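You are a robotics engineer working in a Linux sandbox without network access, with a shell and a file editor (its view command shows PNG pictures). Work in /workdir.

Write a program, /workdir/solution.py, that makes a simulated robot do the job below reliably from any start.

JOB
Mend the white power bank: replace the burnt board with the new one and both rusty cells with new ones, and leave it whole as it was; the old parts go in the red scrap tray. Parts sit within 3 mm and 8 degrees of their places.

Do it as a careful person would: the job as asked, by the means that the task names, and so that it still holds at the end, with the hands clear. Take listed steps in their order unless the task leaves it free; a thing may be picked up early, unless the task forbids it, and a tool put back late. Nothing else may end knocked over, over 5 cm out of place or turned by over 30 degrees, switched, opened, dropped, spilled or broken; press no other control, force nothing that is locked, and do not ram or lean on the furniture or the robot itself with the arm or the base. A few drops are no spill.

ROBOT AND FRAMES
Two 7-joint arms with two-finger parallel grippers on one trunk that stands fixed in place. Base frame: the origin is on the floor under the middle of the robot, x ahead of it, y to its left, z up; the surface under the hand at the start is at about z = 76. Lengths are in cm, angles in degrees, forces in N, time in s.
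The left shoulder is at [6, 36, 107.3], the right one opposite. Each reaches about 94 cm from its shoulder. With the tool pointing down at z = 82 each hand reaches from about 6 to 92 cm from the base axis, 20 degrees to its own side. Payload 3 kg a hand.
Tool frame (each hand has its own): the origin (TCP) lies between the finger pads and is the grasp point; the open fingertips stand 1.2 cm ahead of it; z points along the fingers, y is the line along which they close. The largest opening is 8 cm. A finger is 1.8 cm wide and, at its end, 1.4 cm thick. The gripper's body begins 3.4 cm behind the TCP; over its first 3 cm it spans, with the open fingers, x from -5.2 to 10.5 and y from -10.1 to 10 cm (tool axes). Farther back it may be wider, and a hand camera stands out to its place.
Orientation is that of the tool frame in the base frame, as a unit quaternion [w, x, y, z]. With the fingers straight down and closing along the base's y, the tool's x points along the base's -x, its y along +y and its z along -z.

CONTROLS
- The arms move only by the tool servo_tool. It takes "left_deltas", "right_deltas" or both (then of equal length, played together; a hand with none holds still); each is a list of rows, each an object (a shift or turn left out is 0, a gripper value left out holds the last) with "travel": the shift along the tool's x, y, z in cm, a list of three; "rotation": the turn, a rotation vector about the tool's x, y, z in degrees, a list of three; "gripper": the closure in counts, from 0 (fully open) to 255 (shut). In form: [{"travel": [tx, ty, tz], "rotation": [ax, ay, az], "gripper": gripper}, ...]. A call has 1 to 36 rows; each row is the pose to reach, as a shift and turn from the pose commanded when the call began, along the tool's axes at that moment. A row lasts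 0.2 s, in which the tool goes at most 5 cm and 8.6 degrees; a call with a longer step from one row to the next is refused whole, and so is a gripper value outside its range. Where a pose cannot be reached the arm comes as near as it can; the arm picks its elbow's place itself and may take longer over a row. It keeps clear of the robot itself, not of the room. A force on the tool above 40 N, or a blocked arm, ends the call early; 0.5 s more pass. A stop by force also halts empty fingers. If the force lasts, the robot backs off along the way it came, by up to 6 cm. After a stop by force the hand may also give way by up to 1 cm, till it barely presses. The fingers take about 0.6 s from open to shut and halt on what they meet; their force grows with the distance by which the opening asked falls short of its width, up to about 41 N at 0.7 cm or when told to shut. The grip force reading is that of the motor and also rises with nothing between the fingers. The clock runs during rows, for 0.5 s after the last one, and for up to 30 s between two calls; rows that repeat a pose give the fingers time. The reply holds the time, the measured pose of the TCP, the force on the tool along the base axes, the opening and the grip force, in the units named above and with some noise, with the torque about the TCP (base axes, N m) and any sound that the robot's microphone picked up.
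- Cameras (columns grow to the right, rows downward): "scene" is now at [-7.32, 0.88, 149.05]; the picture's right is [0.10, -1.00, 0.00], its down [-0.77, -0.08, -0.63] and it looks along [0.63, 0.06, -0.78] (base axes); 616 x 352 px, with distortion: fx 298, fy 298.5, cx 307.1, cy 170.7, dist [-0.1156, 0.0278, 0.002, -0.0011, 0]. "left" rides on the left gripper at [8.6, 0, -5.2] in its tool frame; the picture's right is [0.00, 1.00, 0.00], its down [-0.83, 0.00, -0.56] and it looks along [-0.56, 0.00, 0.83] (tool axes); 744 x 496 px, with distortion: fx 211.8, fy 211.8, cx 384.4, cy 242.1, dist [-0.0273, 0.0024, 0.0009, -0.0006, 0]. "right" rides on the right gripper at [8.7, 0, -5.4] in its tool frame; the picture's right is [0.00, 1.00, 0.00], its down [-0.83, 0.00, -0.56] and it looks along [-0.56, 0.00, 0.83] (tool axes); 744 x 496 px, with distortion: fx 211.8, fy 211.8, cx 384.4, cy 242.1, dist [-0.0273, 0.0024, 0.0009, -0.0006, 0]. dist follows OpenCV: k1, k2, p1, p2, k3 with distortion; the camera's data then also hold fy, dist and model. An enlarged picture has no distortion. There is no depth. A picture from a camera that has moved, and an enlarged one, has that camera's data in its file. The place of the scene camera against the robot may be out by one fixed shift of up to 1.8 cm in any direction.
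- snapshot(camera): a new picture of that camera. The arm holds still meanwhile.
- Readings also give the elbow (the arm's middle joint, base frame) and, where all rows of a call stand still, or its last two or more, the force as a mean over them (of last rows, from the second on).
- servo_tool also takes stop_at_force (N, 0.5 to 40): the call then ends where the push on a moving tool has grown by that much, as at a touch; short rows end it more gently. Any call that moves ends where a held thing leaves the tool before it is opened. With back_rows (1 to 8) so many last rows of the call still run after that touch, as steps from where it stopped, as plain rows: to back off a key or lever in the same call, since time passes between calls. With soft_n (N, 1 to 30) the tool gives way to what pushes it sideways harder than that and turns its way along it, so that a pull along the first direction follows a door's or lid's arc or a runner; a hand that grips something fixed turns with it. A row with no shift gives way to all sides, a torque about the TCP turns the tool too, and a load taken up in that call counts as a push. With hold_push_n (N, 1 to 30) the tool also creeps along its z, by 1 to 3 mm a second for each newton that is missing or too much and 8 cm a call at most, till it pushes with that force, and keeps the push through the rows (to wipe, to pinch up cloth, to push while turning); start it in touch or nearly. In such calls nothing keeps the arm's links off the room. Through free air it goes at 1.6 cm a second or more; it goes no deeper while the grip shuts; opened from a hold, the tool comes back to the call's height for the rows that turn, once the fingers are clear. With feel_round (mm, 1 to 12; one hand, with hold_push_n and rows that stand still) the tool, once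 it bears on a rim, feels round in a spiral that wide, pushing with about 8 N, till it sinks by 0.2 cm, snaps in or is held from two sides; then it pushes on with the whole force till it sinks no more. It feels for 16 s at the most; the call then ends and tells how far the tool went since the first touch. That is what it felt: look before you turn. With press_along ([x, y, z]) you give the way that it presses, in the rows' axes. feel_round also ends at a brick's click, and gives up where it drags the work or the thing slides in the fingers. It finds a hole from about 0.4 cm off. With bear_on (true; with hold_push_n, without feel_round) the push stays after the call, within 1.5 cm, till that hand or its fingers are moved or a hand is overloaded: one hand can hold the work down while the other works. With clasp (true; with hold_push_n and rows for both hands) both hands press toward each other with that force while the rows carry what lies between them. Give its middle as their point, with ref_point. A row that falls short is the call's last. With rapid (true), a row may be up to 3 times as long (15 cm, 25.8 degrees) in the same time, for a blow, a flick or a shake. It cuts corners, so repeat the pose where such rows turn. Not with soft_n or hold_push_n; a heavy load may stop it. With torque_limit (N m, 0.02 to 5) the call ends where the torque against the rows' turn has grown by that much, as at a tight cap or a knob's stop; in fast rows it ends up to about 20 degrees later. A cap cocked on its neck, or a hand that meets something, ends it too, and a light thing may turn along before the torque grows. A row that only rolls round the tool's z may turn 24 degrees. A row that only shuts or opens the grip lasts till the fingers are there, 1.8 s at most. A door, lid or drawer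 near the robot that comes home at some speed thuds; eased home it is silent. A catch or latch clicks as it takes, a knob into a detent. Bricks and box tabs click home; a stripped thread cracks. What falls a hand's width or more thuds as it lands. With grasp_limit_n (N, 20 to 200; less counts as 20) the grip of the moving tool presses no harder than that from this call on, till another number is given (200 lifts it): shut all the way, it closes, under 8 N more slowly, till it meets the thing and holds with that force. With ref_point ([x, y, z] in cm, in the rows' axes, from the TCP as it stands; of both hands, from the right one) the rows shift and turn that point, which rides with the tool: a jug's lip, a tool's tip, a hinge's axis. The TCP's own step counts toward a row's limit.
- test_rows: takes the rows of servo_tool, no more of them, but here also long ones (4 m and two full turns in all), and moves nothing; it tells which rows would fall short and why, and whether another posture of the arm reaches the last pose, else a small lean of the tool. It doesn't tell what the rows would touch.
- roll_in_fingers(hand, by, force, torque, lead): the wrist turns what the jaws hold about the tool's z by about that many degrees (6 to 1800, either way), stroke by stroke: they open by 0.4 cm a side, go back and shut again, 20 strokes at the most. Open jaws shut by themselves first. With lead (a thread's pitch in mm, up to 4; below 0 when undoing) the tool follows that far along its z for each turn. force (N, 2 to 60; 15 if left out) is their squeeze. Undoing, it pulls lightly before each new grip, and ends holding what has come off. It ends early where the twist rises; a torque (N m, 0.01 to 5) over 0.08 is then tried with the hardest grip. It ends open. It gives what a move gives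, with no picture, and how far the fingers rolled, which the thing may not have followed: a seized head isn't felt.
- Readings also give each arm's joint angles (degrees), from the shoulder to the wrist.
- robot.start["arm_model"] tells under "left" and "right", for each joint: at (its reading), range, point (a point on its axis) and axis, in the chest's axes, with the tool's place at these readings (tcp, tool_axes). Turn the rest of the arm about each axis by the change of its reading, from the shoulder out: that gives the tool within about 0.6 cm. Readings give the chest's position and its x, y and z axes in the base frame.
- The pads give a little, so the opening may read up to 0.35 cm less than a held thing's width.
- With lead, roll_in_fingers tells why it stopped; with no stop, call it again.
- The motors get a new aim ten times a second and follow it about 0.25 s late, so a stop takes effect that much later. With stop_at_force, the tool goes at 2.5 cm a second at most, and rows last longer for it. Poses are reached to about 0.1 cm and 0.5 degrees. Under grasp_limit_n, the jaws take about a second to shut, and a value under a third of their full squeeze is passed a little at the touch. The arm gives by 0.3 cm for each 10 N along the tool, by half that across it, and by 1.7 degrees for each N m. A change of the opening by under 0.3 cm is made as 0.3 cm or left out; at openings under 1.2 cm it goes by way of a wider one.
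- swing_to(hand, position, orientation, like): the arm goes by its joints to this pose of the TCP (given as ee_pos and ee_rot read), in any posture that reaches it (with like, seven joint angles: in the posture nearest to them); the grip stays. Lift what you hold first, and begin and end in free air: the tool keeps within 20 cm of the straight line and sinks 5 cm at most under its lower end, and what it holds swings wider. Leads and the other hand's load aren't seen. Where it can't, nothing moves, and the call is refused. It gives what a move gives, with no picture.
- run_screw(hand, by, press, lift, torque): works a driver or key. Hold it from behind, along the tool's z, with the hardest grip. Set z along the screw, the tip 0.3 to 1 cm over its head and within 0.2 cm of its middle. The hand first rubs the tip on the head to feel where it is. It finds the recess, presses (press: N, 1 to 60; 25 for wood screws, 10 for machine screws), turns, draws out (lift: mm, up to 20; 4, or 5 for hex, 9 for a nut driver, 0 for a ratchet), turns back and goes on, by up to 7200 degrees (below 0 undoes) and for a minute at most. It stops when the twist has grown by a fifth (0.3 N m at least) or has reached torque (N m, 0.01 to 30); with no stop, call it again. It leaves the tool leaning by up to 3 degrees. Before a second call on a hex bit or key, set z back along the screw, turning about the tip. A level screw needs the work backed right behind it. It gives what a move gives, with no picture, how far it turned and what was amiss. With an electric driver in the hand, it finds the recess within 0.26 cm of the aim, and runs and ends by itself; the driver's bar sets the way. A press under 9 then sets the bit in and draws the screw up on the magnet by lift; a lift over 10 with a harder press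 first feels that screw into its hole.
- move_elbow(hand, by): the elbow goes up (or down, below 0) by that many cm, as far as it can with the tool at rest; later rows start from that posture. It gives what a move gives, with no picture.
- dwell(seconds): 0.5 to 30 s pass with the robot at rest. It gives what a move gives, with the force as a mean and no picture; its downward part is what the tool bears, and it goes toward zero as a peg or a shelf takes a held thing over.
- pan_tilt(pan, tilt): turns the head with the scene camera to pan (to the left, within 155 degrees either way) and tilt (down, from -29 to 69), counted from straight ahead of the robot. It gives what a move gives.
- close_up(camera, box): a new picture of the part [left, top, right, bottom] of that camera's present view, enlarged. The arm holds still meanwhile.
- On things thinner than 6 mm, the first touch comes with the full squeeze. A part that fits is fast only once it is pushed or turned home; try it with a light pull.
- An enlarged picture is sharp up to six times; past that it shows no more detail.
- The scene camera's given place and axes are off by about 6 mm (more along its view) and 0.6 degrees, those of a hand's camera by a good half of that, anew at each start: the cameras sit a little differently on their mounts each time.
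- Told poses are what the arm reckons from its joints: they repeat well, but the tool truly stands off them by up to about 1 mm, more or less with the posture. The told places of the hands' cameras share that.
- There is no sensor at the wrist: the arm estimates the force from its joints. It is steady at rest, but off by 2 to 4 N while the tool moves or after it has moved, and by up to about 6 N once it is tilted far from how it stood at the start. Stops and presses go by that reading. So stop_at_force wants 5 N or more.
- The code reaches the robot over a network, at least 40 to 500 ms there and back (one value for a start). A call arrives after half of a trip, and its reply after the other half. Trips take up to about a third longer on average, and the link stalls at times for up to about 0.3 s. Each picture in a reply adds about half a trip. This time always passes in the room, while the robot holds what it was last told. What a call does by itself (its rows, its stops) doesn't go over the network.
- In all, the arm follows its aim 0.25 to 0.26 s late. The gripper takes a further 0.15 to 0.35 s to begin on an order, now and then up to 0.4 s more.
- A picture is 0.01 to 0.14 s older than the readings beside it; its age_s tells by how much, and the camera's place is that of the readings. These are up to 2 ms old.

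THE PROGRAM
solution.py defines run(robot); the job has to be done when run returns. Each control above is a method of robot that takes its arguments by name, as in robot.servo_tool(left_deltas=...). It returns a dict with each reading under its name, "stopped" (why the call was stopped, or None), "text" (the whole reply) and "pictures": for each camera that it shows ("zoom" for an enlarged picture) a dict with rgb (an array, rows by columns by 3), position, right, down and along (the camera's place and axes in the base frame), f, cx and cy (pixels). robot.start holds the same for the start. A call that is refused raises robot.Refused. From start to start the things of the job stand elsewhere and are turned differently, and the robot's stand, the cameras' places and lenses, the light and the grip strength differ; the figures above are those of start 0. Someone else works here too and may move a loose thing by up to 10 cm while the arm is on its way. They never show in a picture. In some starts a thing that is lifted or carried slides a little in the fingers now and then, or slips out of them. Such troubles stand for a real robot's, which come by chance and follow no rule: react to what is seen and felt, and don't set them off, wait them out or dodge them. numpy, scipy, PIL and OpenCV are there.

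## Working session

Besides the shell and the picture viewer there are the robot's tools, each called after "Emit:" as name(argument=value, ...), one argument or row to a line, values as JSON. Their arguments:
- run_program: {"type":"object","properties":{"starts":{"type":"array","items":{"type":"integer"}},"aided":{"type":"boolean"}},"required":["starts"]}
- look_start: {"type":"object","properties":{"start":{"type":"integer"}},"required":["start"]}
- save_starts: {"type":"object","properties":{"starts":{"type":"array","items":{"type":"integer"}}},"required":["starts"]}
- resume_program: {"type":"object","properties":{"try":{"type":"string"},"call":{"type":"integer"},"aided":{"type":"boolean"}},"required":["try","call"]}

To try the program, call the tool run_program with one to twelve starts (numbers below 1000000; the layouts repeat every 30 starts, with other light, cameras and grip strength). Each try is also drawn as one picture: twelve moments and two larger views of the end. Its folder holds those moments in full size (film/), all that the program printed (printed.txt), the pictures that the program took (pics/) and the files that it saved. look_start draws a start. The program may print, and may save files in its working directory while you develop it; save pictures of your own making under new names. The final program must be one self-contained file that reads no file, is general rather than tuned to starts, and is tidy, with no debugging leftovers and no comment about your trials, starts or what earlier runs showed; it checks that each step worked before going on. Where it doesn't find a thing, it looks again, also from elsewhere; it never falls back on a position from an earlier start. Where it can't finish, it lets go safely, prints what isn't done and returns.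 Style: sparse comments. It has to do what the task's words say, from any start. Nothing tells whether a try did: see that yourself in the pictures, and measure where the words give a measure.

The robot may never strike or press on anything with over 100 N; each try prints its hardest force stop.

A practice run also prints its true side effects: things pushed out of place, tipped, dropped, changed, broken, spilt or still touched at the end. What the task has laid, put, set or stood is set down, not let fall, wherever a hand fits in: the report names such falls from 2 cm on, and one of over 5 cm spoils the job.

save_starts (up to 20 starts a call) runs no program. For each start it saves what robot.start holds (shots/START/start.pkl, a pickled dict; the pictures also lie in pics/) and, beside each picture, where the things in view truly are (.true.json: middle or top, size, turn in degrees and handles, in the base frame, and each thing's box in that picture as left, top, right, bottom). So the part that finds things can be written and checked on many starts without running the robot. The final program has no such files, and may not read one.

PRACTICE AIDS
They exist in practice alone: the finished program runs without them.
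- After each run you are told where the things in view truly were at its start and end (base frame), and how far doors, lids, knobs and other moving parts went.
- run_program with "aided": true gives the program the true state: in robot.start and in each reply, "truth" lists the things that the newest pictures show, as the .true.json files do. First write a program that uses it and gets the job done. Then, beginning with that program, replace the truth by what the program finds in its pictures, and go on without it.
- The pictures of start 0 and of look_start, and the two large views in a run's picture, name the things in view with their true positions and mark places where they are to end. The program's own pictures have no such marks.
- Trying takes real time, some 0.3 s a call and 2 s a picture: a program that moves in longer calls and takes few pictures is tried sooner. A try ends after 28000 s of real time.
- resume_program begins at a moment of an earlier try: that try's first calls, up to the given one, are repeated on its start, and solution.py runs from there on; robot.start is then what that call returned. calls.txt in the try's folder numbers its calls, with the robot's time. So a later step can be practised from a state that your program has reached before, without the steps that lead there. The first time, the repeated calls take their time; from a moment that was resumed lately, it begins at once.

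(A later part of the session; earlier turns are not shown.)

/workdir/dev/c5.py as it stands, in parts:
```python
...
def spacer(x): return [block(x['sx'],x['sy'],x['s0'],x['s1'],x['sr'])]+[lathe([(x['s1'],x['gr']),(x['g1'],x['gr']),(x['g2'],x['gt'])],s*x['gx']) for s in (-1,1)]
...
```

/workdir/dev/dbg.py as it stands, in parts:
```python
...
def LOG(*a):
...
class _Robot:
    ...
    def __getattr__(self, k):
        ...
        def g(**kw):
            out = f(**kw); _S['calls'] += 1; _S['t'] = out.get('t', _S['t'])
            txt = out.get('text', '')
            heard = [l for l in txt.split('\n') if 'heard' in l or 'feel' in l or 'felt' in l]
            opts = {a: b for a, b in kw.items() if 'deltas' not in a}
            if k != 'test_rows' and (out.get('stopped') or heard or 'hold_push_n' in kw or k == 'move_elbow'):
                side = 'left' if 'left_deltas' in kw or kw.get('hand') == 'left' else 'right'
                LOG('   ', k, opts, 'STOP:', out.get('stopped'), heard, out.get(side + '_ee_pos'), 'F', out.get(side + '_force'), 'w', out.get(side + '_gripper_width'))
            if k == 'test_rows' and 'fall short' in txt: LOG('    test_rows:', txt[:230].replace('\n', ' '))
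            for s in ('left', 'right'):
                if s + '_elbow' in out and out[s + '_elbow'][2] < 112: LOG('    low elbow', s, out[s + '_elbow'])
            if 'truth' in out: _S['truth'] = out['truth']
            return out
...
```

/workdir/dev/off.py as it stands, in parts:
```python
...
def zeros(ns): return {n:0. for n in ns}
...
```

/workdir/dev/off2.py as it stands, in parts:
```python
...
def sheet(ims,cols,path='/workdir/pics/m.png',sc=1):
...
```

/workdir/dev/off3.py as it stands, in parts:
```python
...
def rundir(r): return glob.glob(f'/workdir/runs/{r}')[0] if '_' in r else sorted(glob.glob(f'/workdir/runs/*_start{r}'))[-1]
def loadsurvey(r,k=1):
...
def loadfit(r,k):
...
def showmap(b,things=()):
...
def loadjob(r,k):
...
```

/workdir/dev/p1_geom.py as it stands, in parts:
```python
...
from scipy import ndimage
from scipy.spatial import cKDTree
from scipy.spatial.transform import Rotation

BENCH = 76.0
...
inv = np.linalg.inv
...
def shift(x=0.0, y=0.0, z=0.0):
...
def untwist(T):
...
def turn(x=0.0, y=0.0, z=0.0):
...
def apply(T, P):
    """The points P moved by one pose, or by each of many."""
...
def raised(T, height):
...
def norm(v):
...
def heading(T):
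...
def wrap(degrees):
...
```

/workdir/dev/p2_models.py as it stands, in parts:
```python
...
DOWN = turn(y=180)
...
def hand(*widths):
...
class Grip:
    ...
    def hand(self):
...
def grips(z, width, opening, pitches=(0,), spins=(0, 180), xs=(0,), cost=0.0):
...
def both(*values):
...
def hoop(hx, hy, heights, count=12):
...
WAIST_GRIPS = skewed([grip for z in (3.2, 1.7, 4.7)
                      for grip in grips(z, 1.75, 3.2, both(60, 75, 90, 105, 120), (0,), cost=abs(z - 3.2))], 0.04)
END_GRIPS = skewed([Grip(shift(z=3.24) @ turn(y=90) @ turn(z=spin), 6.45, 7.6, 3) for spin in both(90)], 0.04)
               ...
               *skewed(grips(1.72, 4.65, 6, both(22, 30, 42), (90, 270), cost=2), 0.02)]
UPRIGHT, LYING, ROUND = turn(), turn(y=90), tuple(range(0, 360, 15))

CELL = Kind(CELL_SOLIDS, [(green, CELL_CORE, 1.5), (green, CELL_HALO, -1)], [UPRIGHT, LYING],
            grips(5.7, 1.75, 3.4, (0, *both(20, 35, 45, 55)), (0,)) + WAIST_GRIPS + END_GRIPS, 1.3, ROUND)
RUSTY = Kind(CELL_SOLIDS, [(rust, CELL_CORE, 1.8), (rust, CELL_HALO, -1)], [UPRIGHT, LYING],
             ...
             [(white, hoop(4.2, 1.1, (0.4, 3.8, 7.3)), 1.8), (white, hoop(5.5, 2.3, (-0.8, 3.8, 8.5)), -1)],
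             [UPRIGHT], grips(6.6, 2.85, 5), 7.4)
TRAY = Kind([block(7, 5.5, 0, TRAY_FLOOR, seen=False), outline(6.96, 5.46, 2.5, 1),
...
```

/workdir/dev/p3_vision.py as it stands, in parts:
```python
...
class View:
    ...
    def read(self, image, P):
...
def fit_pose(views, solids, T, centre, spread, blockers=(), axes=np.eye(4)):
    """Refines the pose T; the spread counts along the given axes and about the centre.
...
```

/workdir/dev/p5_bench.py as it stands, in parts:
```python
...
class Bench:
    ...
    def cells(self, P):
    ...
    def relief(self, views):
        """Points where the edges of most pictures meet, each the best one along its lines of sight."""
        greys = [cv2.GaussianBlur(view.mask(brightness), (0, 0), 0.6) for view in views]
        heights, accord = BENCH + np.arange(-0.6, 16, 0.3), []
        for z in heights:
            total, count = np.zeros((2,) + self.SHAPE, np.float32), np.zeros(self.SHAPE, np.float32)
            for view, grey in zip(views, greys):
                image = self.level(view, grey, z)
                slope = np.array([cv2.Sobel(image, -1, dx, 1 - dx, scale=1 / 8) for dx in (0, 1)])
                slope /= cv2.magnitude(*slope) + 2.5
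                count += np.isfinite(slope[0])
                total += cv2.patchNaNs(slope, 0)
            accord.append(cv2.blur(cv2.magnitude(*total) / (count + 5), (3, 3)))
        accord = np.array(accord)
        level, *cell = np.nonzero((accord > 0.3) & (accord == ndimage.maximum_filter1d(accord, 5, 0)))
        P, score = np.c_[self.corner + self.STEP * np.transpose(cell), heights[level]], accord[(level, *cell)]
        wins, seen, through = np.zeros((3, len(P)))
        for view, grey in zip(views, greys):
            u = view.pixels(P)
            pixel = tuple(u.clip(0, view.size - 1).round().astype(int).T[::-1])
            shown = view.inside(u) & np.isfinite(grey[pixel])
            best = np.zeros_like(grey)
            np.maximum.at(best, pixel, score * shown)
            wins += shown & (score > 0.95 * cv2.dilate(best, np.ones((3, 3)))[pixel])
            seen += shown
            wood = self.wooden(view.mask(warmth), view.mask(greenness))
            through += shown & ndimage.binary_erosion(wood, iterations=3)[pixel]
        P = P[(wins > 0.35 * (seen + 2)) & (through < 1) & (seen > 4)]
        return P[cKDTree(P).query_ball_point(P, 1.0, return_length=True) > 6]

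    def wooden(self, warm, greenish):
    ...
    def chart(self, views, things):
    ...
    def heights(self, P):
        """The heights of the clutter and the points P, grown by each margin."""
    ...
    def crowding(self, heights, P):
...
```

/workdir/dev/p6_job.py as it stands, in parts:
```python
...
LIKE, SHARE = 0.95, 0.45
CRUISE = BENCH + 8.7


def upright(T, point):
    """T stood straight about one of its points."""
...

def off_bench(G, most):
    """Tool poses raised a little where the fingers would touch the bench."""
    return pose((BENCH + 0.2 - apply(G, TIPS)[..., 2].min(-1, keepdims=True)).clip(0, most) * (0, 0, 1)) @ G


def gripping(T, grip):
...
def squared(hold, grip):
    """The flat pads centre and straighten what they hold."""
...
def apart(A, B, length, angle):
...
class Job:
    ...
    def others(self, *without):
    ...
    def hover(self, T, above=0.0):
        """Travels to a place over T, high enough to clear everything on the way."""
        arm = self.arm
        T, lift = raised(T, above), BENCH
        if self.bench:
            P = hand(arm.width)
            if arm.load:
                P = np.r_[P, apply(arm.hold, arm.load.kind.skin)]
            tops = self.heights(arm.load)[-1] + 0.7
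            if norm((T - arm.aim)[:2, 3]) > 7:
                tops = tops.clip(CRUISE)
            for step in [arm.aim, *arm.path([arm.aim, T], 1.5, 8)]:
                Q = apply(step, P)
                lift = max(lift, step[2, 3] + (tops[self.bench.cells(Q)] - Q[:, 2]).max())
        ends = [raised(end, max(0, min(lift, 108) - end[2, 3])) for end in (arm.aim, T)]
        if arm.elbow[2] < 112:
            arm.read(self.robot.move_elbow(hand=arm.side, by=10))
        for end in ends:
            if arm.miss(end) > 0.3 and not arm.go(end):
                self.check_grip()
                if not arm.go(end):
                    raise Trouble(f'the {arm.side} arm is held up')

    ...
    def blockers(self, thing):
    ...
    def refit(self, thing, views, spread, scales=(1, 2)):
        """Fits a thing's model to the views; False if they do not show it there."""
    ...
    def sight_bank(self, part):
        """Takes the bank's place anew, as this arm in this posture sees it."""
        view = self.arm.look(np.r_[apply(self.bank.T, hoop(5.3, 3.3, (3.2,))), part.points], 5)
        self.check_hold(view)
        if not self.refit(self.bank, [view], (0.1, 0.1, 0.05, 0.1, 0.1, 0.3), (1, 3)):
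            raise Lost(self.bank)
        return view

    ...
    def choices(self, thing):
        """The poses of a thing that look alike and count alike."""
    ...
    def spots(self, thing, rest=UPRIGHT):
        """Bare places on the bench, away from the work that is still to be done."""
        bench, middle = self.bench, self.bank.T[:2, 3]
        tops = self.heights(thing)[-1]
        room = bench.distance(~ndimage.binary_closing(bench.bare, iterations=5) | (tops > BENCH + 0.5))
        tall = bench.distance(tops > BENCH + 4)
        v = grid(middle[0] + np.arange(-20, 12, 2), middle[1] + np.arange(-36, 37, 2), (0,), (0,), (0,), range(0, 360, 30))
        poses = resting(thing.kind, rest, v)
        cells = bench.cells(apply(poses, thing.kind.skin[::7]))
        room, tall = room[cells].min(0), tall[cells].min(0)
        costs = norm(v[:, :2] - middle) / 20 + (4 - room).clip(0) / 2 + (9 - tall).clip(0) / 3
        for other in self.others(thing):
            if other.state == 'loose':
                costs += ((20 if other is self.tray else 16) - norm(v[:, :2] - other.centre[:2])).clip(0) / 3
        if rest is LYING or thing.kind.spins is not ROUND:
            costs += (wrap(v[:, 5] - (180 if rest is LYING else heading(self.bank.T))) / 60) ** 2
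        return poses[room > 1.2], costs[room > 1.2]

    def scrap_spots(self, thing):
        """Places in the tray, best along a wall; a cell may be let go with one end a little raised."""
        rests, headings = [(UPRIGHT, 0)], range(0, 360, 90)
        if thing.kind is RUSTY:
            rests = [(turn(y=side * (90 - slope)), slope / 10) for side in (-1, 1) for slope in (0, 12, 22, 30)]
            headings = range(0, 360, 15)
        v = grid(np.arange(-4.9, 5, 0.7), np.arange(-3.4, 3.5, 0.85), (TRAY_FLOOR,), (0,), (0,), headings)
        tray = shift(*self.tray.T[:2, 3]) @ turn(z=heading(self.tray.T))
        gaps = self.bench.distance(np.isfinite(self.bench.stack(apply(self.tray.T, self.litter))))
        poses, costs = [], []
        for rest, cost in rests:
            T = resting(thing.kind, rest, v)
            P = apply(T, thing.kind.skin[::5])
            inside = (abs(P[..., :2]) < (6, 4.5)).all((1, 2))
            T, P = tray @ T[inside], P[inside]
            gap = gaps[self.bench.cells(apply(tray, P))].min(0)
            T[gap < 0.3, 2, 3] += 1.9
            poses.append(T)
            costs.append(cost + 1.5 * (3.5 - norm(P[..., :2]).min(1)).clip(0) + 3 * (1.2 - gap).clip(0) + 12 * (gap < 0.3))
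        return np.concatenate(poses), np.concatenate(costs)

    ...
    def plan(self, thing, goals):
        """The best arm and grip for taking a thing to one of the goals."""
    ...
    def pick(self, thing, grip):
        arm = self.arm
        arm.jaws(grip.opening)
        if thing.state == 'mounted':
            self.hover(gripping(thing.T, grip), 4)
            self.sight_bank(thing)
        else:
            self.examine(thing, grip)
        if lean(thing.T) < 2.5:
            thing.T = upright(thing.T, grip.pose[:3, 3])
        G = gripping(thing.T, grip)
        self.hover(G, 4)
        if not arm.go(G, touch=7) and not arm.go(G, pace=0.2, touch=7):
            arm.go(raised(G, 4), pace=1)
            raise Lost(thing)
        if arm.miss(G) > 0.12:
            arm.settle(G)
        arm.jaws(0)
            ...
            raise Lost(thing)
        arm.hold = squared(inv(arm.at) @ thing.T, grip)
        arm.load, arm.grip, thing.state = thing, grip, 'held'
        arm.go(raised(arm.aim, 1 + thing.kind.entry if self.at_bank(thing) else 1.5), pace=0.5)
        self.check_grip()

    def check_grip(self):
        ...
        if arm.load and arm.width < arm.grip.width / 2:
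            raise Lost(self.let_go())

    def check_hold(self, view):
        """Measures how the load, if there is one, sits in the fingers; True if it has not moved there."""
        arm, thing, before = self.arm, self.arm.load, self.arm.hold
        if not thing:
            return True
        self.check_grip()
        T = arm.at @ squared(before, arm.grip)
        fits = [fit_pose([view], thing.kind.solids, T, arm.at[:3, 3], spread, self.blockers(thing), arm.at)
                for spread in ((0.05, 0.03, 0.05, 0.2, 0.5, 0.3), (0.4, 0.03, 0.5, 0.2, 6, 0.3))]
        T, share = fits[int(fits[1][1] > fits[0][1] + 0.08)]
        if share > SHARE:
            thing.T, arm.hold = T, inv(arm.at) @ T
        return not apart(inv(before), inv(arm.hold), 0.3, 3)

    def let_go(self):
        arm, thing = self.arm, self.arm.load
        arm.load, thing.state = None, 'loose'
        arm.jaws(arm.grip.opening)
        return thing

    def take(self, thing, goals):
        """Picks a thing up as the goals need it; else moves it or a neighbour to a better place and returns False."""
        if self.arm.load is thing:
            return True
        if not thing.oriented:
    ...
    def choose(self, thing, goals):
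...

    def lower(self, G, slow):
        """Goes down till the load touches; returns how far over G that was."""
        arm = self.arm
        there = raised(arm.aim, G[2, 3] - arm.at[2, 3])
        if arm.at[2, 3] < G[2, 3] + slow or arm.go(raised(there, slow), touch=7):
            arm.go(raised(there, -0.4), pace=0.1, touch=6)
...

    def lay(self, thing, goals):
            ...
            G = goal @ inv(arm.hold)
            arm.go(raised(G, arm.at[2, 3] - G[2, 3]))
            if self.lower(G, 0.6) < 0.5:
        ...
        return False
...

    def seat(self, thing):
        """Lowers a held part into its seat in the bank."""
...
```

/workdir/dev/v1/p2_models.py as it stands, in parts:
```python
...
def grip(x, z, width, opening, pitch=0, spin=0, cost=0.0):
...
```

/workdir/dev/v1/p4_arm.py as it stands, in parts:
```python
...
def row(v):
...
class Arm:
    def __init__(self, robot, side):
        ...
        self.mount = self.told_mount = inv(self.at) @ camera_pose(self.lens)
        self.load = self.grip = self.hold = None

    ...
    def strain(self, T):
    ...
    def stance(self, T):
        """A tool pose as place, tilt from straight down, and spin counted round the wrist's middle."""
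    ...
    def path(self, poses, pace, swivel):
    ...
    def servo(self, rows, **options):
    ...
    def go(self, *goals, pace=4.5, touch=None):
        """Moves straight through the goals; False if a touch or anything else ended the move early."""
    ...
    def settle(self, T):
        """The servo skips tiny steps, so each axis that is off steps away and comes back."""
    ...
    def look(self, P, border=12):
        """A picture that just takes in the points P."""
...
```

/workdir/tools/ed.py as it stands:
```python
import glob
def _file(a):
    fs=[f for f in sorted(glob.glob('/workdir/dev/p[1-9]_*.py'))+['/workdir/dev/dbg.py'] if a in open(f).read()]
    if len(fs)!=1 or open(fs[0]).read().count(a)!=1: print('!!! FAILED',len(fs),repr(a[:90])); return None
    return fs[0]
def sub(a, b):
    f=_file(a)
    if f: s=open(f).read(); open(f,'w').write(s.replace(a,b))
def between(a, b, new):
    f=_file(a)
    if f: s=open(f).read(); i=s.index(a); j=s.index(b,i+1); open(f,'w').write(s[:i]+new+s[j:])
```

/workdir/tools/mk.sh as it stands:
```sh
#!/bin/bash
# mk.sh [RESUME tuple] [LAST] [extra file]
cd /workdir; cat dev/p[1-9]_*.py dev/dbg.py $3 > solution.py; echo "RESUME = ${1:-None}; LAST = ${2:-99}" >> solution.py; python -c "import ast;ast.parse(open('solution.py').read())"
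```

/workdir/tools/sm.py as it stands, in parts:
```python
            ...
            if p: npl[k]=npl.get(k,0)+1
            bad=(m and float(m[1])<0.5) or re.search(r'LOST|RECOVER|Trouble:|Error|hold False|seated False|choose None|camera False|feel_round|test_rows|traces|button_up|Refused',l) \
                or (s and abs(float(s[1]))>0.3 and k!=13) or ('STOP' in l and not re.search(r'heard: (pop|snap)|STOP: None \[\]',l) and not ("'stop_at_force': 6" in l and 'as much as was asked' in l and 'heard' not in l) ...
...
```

View /workdir/pics/m.png

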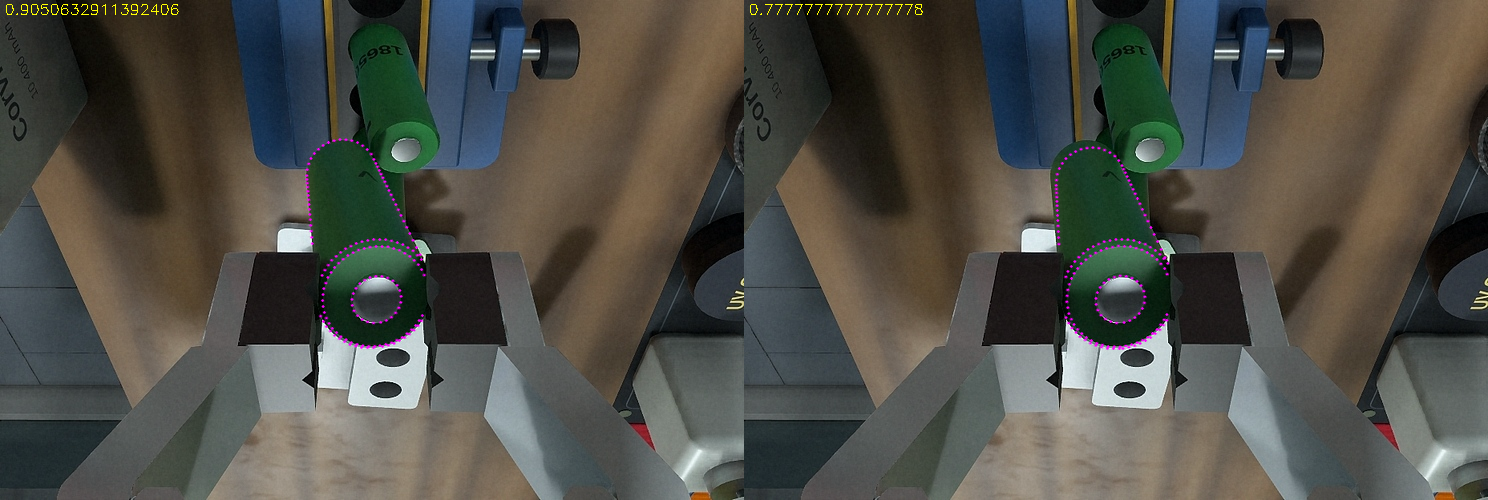

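```bash
cd /workdir && cat > dev/t7.py <<'E'
exec(open('/workdir/dev/off3.py').read())
r='023_start89'
j=loadjob(r,8); th=j.cells[0]
n=max(int(f[-7:-4]) for f in glob.glob(rundir(r)+'/fit*.pkl')); th.T=loadfit(r,n)[-1]
V,b,things=loadsurvey(r,3); j.bench.chart(V,j.others())
print(th.centre,th.T[:3,2])
for flip in (0,1):
  if flip: th.T=th.T@shift(z=6.39)@turn(y=180)
  H=j.heights(th); spun=j.choices(th); out=[]
  for arm in j.arms:
    for g in th.kind.grips:
        takes=gripping(spun,g); st=arm.strain(takes)
        for T,s in zip(takes,st):
            if np.isfinite(s):
                P=apply(T,g.hand); bad=P[:,2]<H[0][j.bench.cells(P)]
                out.append((bad.sum(),arm.side,untwist(inv(DOWN)@g.pose)[[0,2,4,5]].round(1),g.width,g.skew,arm.stance(T)[3:].round(),'strain',s.round(1),g.hand[bad].mean(0).round(1) if bad.any() else '',P[bad].mean(0).round(1) if bad.any() else ''))
  for o in sorted(out,key=lambda o:o[0])[:6]: print(*o)
  for goals in [j.seats]+[functools.partial(j.spots,rest=rest) for rest in th.kind.rests]:
        t=time.time(); g=j.plan(th,goals)
        print(g and (j.arm.side,untwist(inv(DOWN)@g.pose)[[0,2,4,5]].round(1),g.width,j.arm.stance(gripping(th.T,g)).round()),time.time()-t)
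sheet([cv2.resize(showmap(j.bench,j.others())[::-1,::-1],None,fx=2.4,fy=2.4,interpolation=0),V[3].rgb[:,:,::-1]],2)
E
python dev/t7.py; grep -n "^\[25[3-9]" runs/023_start89/log.txt | cut -c1-200
```

```text
[ 72.078 -24.758  76.924] [0.999 0.042 0.005]
12 right [ -0.   -3.2 -69.3  69.3] 6.45 36 [  0.  -0. -52.] strain 2.5 [-2.7  4.5 -7.4] [ 77.3 -24.   84.8]
14 right [ -0.   -3.2 -69.3 -69.3] 6.45 36 [-12. -10. 128.] strain 1.4 [ -2.6 -10.   -6. ] [ 77.4 -15.4  82.7]
14 right [ -0.   -3.2 -69.3  69.3] 6.45 36 [-12. -10. -52.] strain 3.5 [ 2.6 10.  -6. ] [ 77.4 -15.4  82.7]
18 right [ -0.   -3.2 -69.3  69.3] 6.45 36 [ 12.   9. -52.] strain 3.7 [-2.   4.4 -6.3] [ 77.7 -24.8  83.1]
24 right [ -0.   -3.2 -69.3 -69.3] 6.45 36 [  0.  -0. 128.] strain 0.5 [ 6.8 -3.3 -7.1] [ 78.8 -28.   84.6]
32 right [ -0.   -3.2 -69.3  69.3] 6.45 36 [ 24.  18. -52.] strain 6.0 [-0.6  4.5 -5. ] [ 77.4 -24.3  81.6]
None 0.012341022491455078
None 0.2182154655456543
None 0.21651482582092285
12 right [ -0.   -3.2 -69.3 -69.3] 6.45 36 [  0.  -0. -52.] strain 2.5 [-2.7  4.5 -7.4] [ 77.2 -24.   84.8]
14 right [ -0.   -3.2 -69.3 -69.3] 6.45 36 [-12. -10. -52.] strain 3.5 [ 2.6 10.  -6. ] [ 77.3 -15.4  82.7]
14 right [ -0.   -3.2 -69.3  69.3] 6.45 36 [-12. -10. 128.] strain 1.4 [ -2.6 -10.   -6. ] [ 77.3 -15.4  82.7]
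18 right [ -0.   -3.2 -69.3 -69.3] 6.45 36 [ 12.   9. -52.] strain 3.6 [-2.   4.4 -6.3] [ 77.6 -24.8  83.1]
24 right [ -0.   -3.2 -69.3  69.3] 6.45 36 [  0.  -0. 128.] strain 0.5 [ 6.8 -3.3 -7.1] [ 78.8 -28.   84.6]
31 right [ -0.   -3.2 -69.3  69.3] 6.45 36 [ 12.   9. 128.] strain 1.6 [ 5.4 -3.3 -6.2] [ 78.8 -28.   82.2]
None 0.005728006362915039
None 0.22220873832702637
None 0.21970438957214355
137:[253 397s]     likeness SHELL [1.16]
138:[253 397s]     likeness SPACER [1.32]
139:[253 397s]     likeness TRAY [1.19]
140:[253 397s]     likeness CELL [1.21]
141:[253 397s]     likeness BOARD [1.28]
142:[253 397s]     find CELL 1.24 (array([ 71.89, -24.6 ,  77.08]), 'h-5 l87')
143:[256 407s]     fit053 CELL v1 sp0.40 share 0.92 d [ 0.16 -0.18  0.16  3.53  2.53  0.39] at [ 68.89 -24.9   76.91] h64.3 l89.7
144:[258 409s]     fit054 CELL v2 sp0.40 share 0.92 d [ 0.    0.   -0.    0.02 -0.05  0.52] at [ 68.89 -24.89  76.91] h75.1 l89.7
145:[258 409s]   button_up False [-20.31  -0.01  -5.61]
146:[258 409s]   plan new cell right None None
147:[258 409s]   plan new cell right None None
148:[258 409s]   plan new cell right None None
149:[258 409s] Traceback (most recent call last):
171:[259 413s] END
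```

View /workdir/pics/m.png

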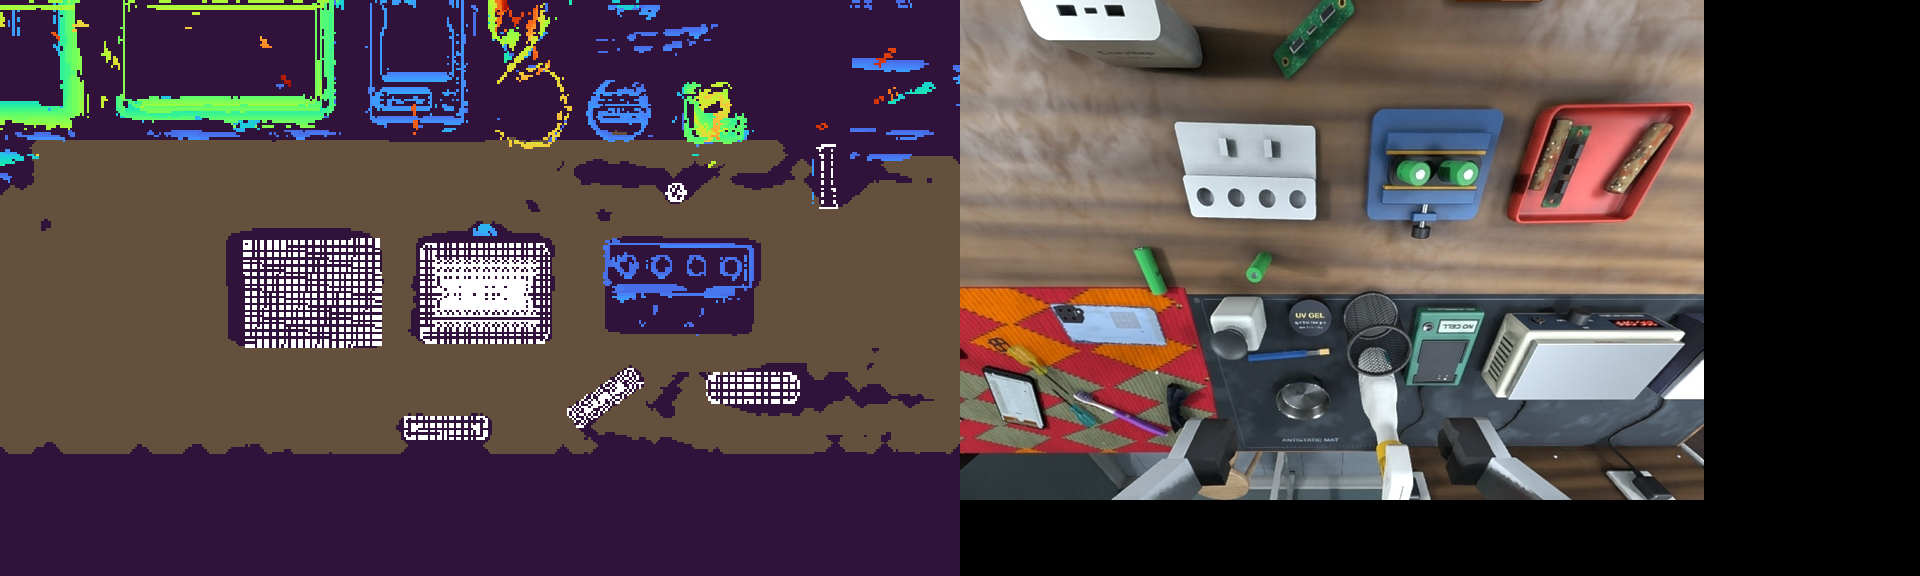

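```bash
cd /workdir && cat > dev/t12.py <<'E'
exec(open('/workdir/dev/off3.py').read())
from scipy.sparse.csgraph import connected_components
ims=[]
for r,k in (('023_start89',3),('023_start89',1),('023_start70',1),('023_start61',1),('023_start78',1),('023_start79',1),('023_start65',1),('023_start84',1)):
    V,b,things=loadsurvey(r,k); j=loadjob(r,1); things=j.others() if k==1 else loadjob(r,8).others()
    b.chart(V,things); P=b.relief(V)
    P=P[P[:,2]>BENCH+1]
    P=P[np.isfinite(b.clutter[b.cells(P)])]
    t=cKDTree(P); n,lab=connected_components(t.sparse_distance_matrix(t,1.0))
    out=[]
    for c in range(n):
        Q=P[lab==c]; d=Q.mean(0)-[*b.middle,BENCH]
        if len(Q)<150 and d[0]<22 and abs(d[1])<45 and Q[:,2].max()>BENCH+2.5: out.append(f"{len(Q)}@({d[0]:.0f},{d[1]:.0f},{d[2]:.0f})")
    print(r,k,' '.join(out))
E
python dev/t12.py
```

```text
023_start89 3 140@(11,-36,2) 19@(16,-27,2) 36@(6,-1,3) 3@(18,-20,3) 71@(17,24,3) 10@(20,-21,4) 3@(14,-22,4) 5@(13,-24,8) 8@(19,39,8) 130@(18,-7,10) 8@(20,-43,12) 15@(18,7,13) 8@(17,-36,14) 7@(20,-42,14) 11@(22,20,15)
023_start89 1 18@(17,-21,2) 37@(6,-1,3) 26@(18,18,3) 1@(-1,-19,3) 74@(17,24,3) 8@(20,-21,4) 7@(19,-39,5) 6@(13,-24,8) 2@(15,42,8) 44@(22,-7,10) 67@(16,-6,10) 4@(20,-4,10) 7@(21,-44,11) 9@(17,7,13) 7@(20,-42,14) 8@(22,20,15) 6@(22,39,15)
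023_start70 1 16@(16,-27,3) 73@(18,25,3) 26@(6,0,3) 21@(18,19,3) 6@(21,-21,2) 1@(19,17,3) 38@(20,-43,4) 12@(19,-39,5) 9@(21,40,8) 52@(16,-6,9) 5@(19,-1,10) 5@(17,7,13) 2@(21,-4,15)
023_start61 1 34@(17,-20,3) 57@(18,18,3) 65@(17,24,3) 36@(5,0,3) 7@(20,24,3) 4@(17,27,3) 1@(20,-20,3) 12@(-6,-23,4) 2@(0,-15,4) 1@(18,-4,4) 21@(19,-39,4) 7@(-6,-22,6) 4@(15,26,8) 6@(19,39,9) 32@(17,-8,10) 1@(22,-4,10) 10@(22,-6,12) 2@(16,7,13) 16@(20,-42,13) 1@(17,-34,14) 13@(21,-5,15) 11@(21,20,15) 7@(22,40,15)
023_start78 1 25@(7,0,3) 25@(19,19,3) 7@(19,28,3) 72@(21,-42,4) 1@(16,-26,3) 11@(21,-20,3) 4@(16,44,8) 1@(15,42,9) 63@(17,-6,10) 9@(19,-1,10) 3@(18,-45,10) 5@(17,-21,12) 2@(18,7,13) 14@(21,20,16)
023_start79 1 36@(19,19,3) 73@(18,25,3) 19@(7,1,3) 9@(21,-20,4) 24@(20,-42,4) 5@(17,-20,4) 8@(16,-18,4) 2@(1,-18,4) 20@(19,-38,5) 30@(20,40,8) 79@(16,-5,10) 4@(18,-44,10) 20@(17,-20,11) 9@(18,8,13) 5@(19,-44,13) 2@(10,-39,15)
023_start65 1 7@(16,-27,2) 27@(17,-20,3) 44@(19,18,2) 64@(18,24,3) 7@(21,19,3) 28@(7,-0,3) 4@(19,16,3) 7@(20,-21,3) 43@(20,-43,4) 12@(20,-39,4) 8@(22,-4,6) 6@(15,42,9) 103@(19,-7,10) 11@(16,-21,12) 6@(17,7,13)
023_start84 1 62@(18,24,3) 10@(16,-27,3) 24@(7,0,3) 8@(19,27,3) 9@(21,-21,3) 9@(-2,-26,3) 5@(16,23,3) 15@(19,19,3) 57@(20,-42,4) 8@(22,-37,4) 2@(19,40,8) 78@(16,-5,10) 8@(19,-2,10) 7@(17,-21,11) 3@(21,-44,11) 5@(18,7,13)
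```

```bash
cd /workdir && python - <<'E'
exec(open('tools/ed.py').read())
sub("""        return P[cKDTree(P).query_ball_point(P, 1.0, return_length=True) > 6]
""","""        P = P[cKDTree(P).query_ball_point(P, 1.0, return_length=True) > 6]
        tree = cKDTree(P)
        cluster = connected_components(tree.sparse_distance_matrix(tree, 1.5))[1]
        return P[(np.bincount(cluster)[cluster] > 25) | (P[:, 2] < BENCH + 4)]
""")
sub("""from scipy.spatial import cKDTree
""","""from scipy.sparse.csgraph import connected_components
from scipy.spatial import cKDTree
""")

# carrying clearance
between("        T, lift = raised(T, above), BENCH\n","        ends = [raised(end","""        T, lift = raised(T, above), BENCH
        if self.bench:
            tops, bodies = self.heights(arm.load)[-1] + 0.7, [(hand(arm.width), 0)]
            floor = CRUISE if norm((T - arm.aim)[:2, 3]) > 7 else BENCH
            if arm.load:
                bodies.append((apply(arm.hold, arm.load.kind.skin), SAG))
            for step, (P, sag) in itertools.product([arm.aim, *arm.path([arm.aim, T], 1.5, 8)], bodies):
                Q = apply(step, P)
                lift = max(lift, step[2, 3] + ((tops[self.bench.cells(Q)] + sag).clip(floor) - Q[:, 2]).max())
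""")
sub("""CRUISE = BENCH + 8.7
""","""CRUISE = BENCH + 8.7
SAG = 2.2  # room under a load for it to slide in the fingers
""")

between("    def check_hold(self, view):","    def let_go(self):",'''    def check_hold(self, view):
        """Measures how the load, if there is one, sits in the fingers; True if it has not moved there."""
        arm, thing, before = self.arm, self.arm.load, self.arm.hold
        if not thing:
            return True
        self.check_grip()
        guesses = [(0, 0, (0.05, 0.03, 0.05, 0.2, 0.5, 0.3)), (0, 0, (0.4, 0.03, 0.5, 0.2, 6, 0.3))]
        guesses += [(slide, swing, (0.4, 0.05, 0.4, 3, 7, 1))
                    for swing in (0, *both(14, 28, 45)) for slide in (0.7, 1.4, 2.1, 0)]
        best, found = 0.42, None
        for k, (slide, swing, spread) in enumerate(guesses):
            T = arm.at @ squared(inv(arm.at) @ raised(arm.at @ turn(y=swing) @ before, -slide), arm.grip)
            for _ in range(1 + (k > 1)):
                T, share = fit_pose([view], thing.kind.solids, T, arm.at[:3, 3], spread, self.blockers(thing), arm.at)
            if share > best + 0.08:
                best, found = share, T
            if k and best > 0.6:
                break
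        if found is not None:
            thing.T, arm.hold = found, inv(arm.at) @ found
        arm.secure = found is not None and not apart(inv(arm.hold), inv(arm.first_hold), 1, 12)
        return not apart(inv(before), inv(arm.hold), 0.3, 3)

''')
sub("""        arm.hold = squared(inv(arm.at) @ thing.T, grip)
        arm.load, arm.grip, thing.state = thing, grip, 'held'
""","""        arm.hold = arm.first_hold = squared(inv(arm.at) @ thing.T, grip)
        arm.load, arm.grip, arm.secure, thing.state = thing, grip, True, 'held'
""")
sub("self.load = self.grip = self.hold = None","self.load = self.grip = self.hold = self.first_hold = self.secure = None")
sub("""        view = self.arm.look(np.r_[apply(self.bank.T, hoop(5.3, 3.3, (3.2,))), part.points], 5)
        self.check_hold(view)
        if not self.refit(self.bank, [view], (0.1, 0.1, 0.05, 0.1, 0.1, 0.3), (1, 3)):
""","""        view = self.arm.look(np.r_[apply(self.bank.T, hoop(5.3, 3.3, (3.2,))), part.points], 5)
        if not self.refit(self.bank, [view], (0.1, 0.1, 0.05, 0.1, 0.1, 0.3), (1, 3)):
""")
between("    def seat(self, thing):","        self.let_go()\n        thing.state = 'mounted'",'''    def line_up(self, thing, seat):
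        """The tool pose that puts the load into its seat; None if the load has just slid."""
        view = self.sight_bank(thing)
        if not (self.check_hold(view) and self.arm.secure):
            return None
        goal = self.bank.T @ seat
        if thing is self.board:
            self.refit(self.spacer, [view], (0.06, 0.06, 0.02, 0.2, 0.2, 0.4))
        if thing in (self.board, self.shell):
            goal[:2] = upright(self.spacer.T, (0, 0, 0.9))[:2]
        return goal @ inv(self.arm.hold)

    def insert(self, thing, goal):
        """Brings the load down from over its seat; True if it went all the way in."""
        arm, entry, seat = self.arm, thing.kind.entry, inv(self.bank.T) @ goal
        G = self.line_up(thing, seat)
        for height in (entry + 1, entry + 0.6):
            if G is not None:
                arm.go(level_with(G, arm.at))
                self.descend(raised(G, height))
                G = self.line_up(thing, seat)
        if G is None or arm.at[2, 3] > G[2, 3] + entry + 1:
            return False
        arm.settle(level_with(G, arm.at))
        slack = 0.5 if thing is self.shell else 0.2
        if self.lower(G, entry + 0.3) > slack:
            if not self.check_hold(arm.look(thing.points, 25)):
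                return False
            arm.servo([row(np.zeros(6))] * 3, hold_push_n=10, feel_round=3)
            self.check_grip()
        return arm.at[2, 3] - G[2, 3] < slack

    def seat(self, thing):
        """Puts a held part into the bank; one that is held badly is laid aside to be gripped anew."""
        arm = self.arm
        goal = self.choose(thing, self.seats) if arm.secure else None
        if goal is None:
            self.lay(thing, self.spots)
            return False
        self.hover(goal @ inv(arm.hold), thing.kind.entry + 1)
        if not self.insert(thing, goal):
            arm.go(raised(arm.aim, goal[2, 3] + thing.kind.entry + 1.5 - min(thing.T[2, 3], goal[2, 3] + thing.kind.entry)), pace=0.5)
            return False
''')
sub('''    def lower(self, G, slow):
''','''    def descend(self, G):
        """A touch is believed only if it is felt again at a slow pace."""
        return self.arm.go(G, touch=7) or self.arm.go(G, pace=0.2, touch=7)

    def lower(self, G, slow):
''')
sub("if not arm.go(G, touch=7) and not arm.go(G, pace=0.2, touch=7):","if not self.descend(G):")
sub("arm.go(raised(G, arm.at[2, 3] - G[2, 3]))","arm.go(level_with(G, arm.at))")
sub('''def off_bench(G, most):''','''def level_with(T, other):
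    return raised(T, other[2, 3] - T[2, 3])


def off_bench(G, most):''')
sub("""            if 'truth' in out:""","""            if k == 'servo_tool' and ('short' in txt or 'reach' in txt): LOG('    short:', [l[:260] for l in txt.split('\\n') if 'short' in l or 'reach' in l])
            if 'truth' in out:""")
E
grep -n "def lay" -A32 dev/p6_job.py; grep -h "STOP" runs/023_*/log.txt | grep "'stop_at_force': 7" | sed 's/stopped in.*tool got//' | cut -c1-150 | grep -v "55\.\(0\|1\)" | head -20; grep -h "lower short" runs/023_start{61,70,78,79,62}/log.txt | awk '{print $5}' | sort -n | tr '\n' ' '
```

```text
463:    def lay(self, thing, goals):
464-        arm, scrapping = self.arm, goals == self.scrap_spots
465-        self.hover(arm.aim)
466-        self.check_hold(arm.look(thing.points, 25))
467-        for _ in range(4):
468-            goal = self.choose(thing, goals)
469-            if goal is None:
470-                return False
471-            self.hover(goal @ inv(arm.hold), 3)
472-            if scrapping:
473-                before, view = self.tray.T, arm.look(self.tray.points, 20)
474-                if not self.refit(self.tray, [view], (0.2, 0.2, 0.05, 0.1, 0.1, 1)) or apart(before, self.tray.T, 0.4, 2):
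475-                    self.check_tray()
476-                    continue
477-            if not self.check_hold(arm.look(thing.points, 25)):
478-                continue
479-            G = goal @ inv(arm.hold)
480-            arm.go(level_with(G, arm.at))
481-            if self.lower(G, 0.6) < 0.5:
482-                self.let_go()
483-                arm.go(raised(arm.aim, 4), pace=1)
484-                if scrapping:
485-                    self.write_off(thing)
486-                elif not self.refit(thing, [arm.look(thing.points, 25)], (0.2, 0.2, 0.1, 1, 1, 2)):
487-                    raise Lost(thing)
488-                return True
489-            arm.go(raised(arm.aim, 3), pace=1)
490-            self.survey()
491-        return False
492-
493-    def write_off(self, thing):
494-        T, thing.T, thing.state = thing.T, None, 'scrapped'
495-        if self.check_tray() < 3:
[250 392s]     servo_tool {'stop_at_force': 7} STOP:  [] [43.69, -24.09, 78.24] F [0.6, 2.0, 0.1] w 1.76
[182 356s]     servo_tool {'stop_at_force': 7} STOP:  [] [54.97, 4.13, 87.08] F [-0.3, 0.1, 1.7] w 1.68
[243 514s]     servo_tool {'stop_at_force': 7} STOP:  [] [54.99, 4.12, 86.96] F [0.7, 1.9, 2.0] w 1.68
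[325 726s]     servo_tool {'stop_at_force': 7} STOP:  [] [54.94, 3.98, 87.0] F [0.6, -0.5, 1.6] w 1.68
[341 768s]     servo_tool {'stop_at_force': 7} STOP:  [] [54.9, 4.04, 86.96] F [0.7, 0.6, 1.4] w 1.68
[291 440s]     servo_tool {'stop_at_force': 7} STOP:  [] [62.59, -21.87, 77.68] F [0.0, -2.1, 3.8] w 6.01
[161 264s]     servo_tool {'stop_at_force': 7} STOP:  [] [54.64, 1.34, 77.62] F [0.1, -0.8, 0.0] w 7.59
-0.35 -0.22 -0.20 -0.18 -0.17 -0.16 -0.12 -0.09 -0.08 -0.08 -0.06 -0.06 -0.06 -0.06 -0.06 -0.05 -0.05 -0.05 -0.05 -0.05 -0.04 -0.04 -0.04 -0.03 -0.03 -0.03 -0.03 -0.03 -0.02 -0.02 -0.02 -0.02 -0.01 -0.01 -0.00 -0.00 0.01 0.02 0.02 0.02 0.02 0.03 0.03 0.04 0.04 0.04 0.05 0.05 0.06 0.08 0.08 0.12 0.14 0.15 0.15 0.16 0.17 0.18 0.18 0.20 
```

```bash
cd /workdir && python - <<'E'
exec(open('tools/ed.py').read())
sub("""            if self.lower(G, 0.6) < 0.5:
""","""            short = self.lower(G, 0.6)
            if short < 0.5 or short < 2.5 and not (self.check_hold(arm.look(thing.points, 25)) and arm.secure):
""")
sub("or arm.go(raised(there, slow), touch=7):","or self.descend(raised(there, slow)):")
sub("""        bench, middle = self.bench, self.bank.T[:2, 3]
        tops = self.heights(thing)[-1]
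""","""        bench, middle, heights = self.bench, self.bank.T[:2, 3], self.heights(thing)
        tops = heights[-1]
""")
between("        if rest is LYING or thing.kind.spins is not ROUND:","    def scrap_spots","""        if thing.kind.spins is not ROUND:
            costs += (wrap(v[:, 5] - heading(self.bank.T)) / 60) ** 2
        poses, costs = poses[room > 1.2], costs[room > 1.2]
        if rest is LYING:
            takes = gripping(poses, RIGHTING)
            costs += np.minimum(*[arm.strain(takes) for arm in self.arms])
            costs += [bench.crowding(heights, apply(G, RIGHTING.hand)) for G in takes]
        return poses, costs

""")
sub("UPRIGHT, LYING, ROUND = ","RIGHTING = grips(5.7, 1.75, 3.4, (-45,), (0,))[0]  # stands a lying cell up\nUPRIGHT, LYING, ROUND = ")
sub("""            grips(5.7, 1.75, 3.4, (0, *both(20, 35, 45, 55)), (0,)) + WAIST_GRIPS + END_GRIPS,""","""            [*grips(5, 1.75, 3.4, spins=(0,)), *grips(5.7, 1.75, 3.4, (0, *both(20, 35, 45, 55)), (0,), cost=1),
             *WAIST_GRIPS, *END_GRIPS],""")
sub("grips(6.6, 2.85, 5)","grips(6.1, 2.85, 5)")
E
cat > dev/t13.py <<'E'
exec(open('/workdir/dev/off3.py').read())
j=loadjob('023_start65',8); th=j.cells[0]; arm=j.arm=j.arms[1]; arm.load=th; th.state='held'; arm.grip=CELL.grips[1]; arm.width=1.7
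for k in (39,41,47,55):
    V,sol_,T,c,sp,bl,ax,T1=loadfit('023_start65',k)
    arm.at=ax; arm.hold=arm.first_hold=inv(ax)@T; t=time.time()
    print(k,j.check_hold(V[0]),arm.secure,untwist(arm.hold@arm.grip.pose),time.time()-t)
for r,k in (('023_start84',8),('023_start89',8),('023_start78',9)):
    j=loadjob(r,k); th=j.cells[k-8]; t=time.time()
    p,c=j.spots(th,LYING); o=np.argsort(c)[:3]; print(r,time.time()-t,[(apply(T,CELL.middle).round(),T[:2,2].round(1),cc.round(1)) for T,cc in zip(p[o],c[o])])
    th.T=p[o[0]]; g=j.plan(th,functools.partial(j.spots,rest=UPRIGHT)); print(j.arm.side,untwist(inv(DOWN)@g.pose),j.arm.stance(gripping(th.T,g)))
    j.arm.hold=squared(inv(gripping(th.T,g))@th.T,g); j.arm.grip=g; G=j.choose(th,j.spots); print(j.arm.stance(G@inv(j.arm.hold)))
E
python dev/t13.py
```

```text
39 False False [ -0.142  -0.038   1.361   7.776 -26.096  -0.379] 2.5056052207946777
41 False False [  0.311   0.019   1.573  -0.642 -18.693   0.053] 0.6994044780731201
47 False False [-0.368 -0.009  2.25   1.127 -4.452 -0.081] 12.775449991226196
55 False False [-0.009  0.007  2.021  0.065  0.719 -0.029] 11.350934267044067
023_start84 0.1784670352935791 [(array([40., 32., 77.]), array([-0., -1.]), np.float64(4.9)), (array([40., 30., 77.]), array([-0., -1.]), np.float64(5.4)), (array([38., 32., 77.]), array([-0., -1.]), np.float64(5.5))]
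left [ -0.    0.   -5.7   0.  -45.    0. ] [ 40.047  29.328  77.546  45.      0.    -90.   ]
[  40.36    32.375   81.7    -38.971   22.5   -120.   ]
023_start89 0.1892998218536377 [(array([50., 47., 77.]), array([-0., -1.]), np.float64(4.9)), (array([50., 45., 77.]), array([-0., -1.]), np.float64(5.2)), (array([48., 47., 77.]), array([-0., -1.]), np.float64(5.3))]
left [ -0.    0.   -5.7   0.  -45.    0. ] [ 50.021  44.457  77.546  45.      0.    -90.   ]
[ 50.021  47.589  81.7   -45.      0.    -90.   ]
023_start78 0.2626204490661621 [(array([ 38., -23.,  77.]), array([0., 1.]), np.float64(4.9)), (array([ 38., -25.,  77.]), array([0., 1.]), np.float64(5.1)), (array([ 40., -21.,  77.]), array([0.5, 0.9]), np.float64(5.2))]
right [ -0.    0.   -5.7   0.  -45.    0. ] [ 37.989 -20.409  77.546 -45.     -0.     90.   ]
[ 38.302 -19.456  81.7    38.971  22.5   120.   ]
```

```bash
cd /workdir && tools/mk.sh; sed -i "s/LOST|RECOVER/short:|LOST|RECOVER/" tools/sm.py
```

```text
(no output)
```

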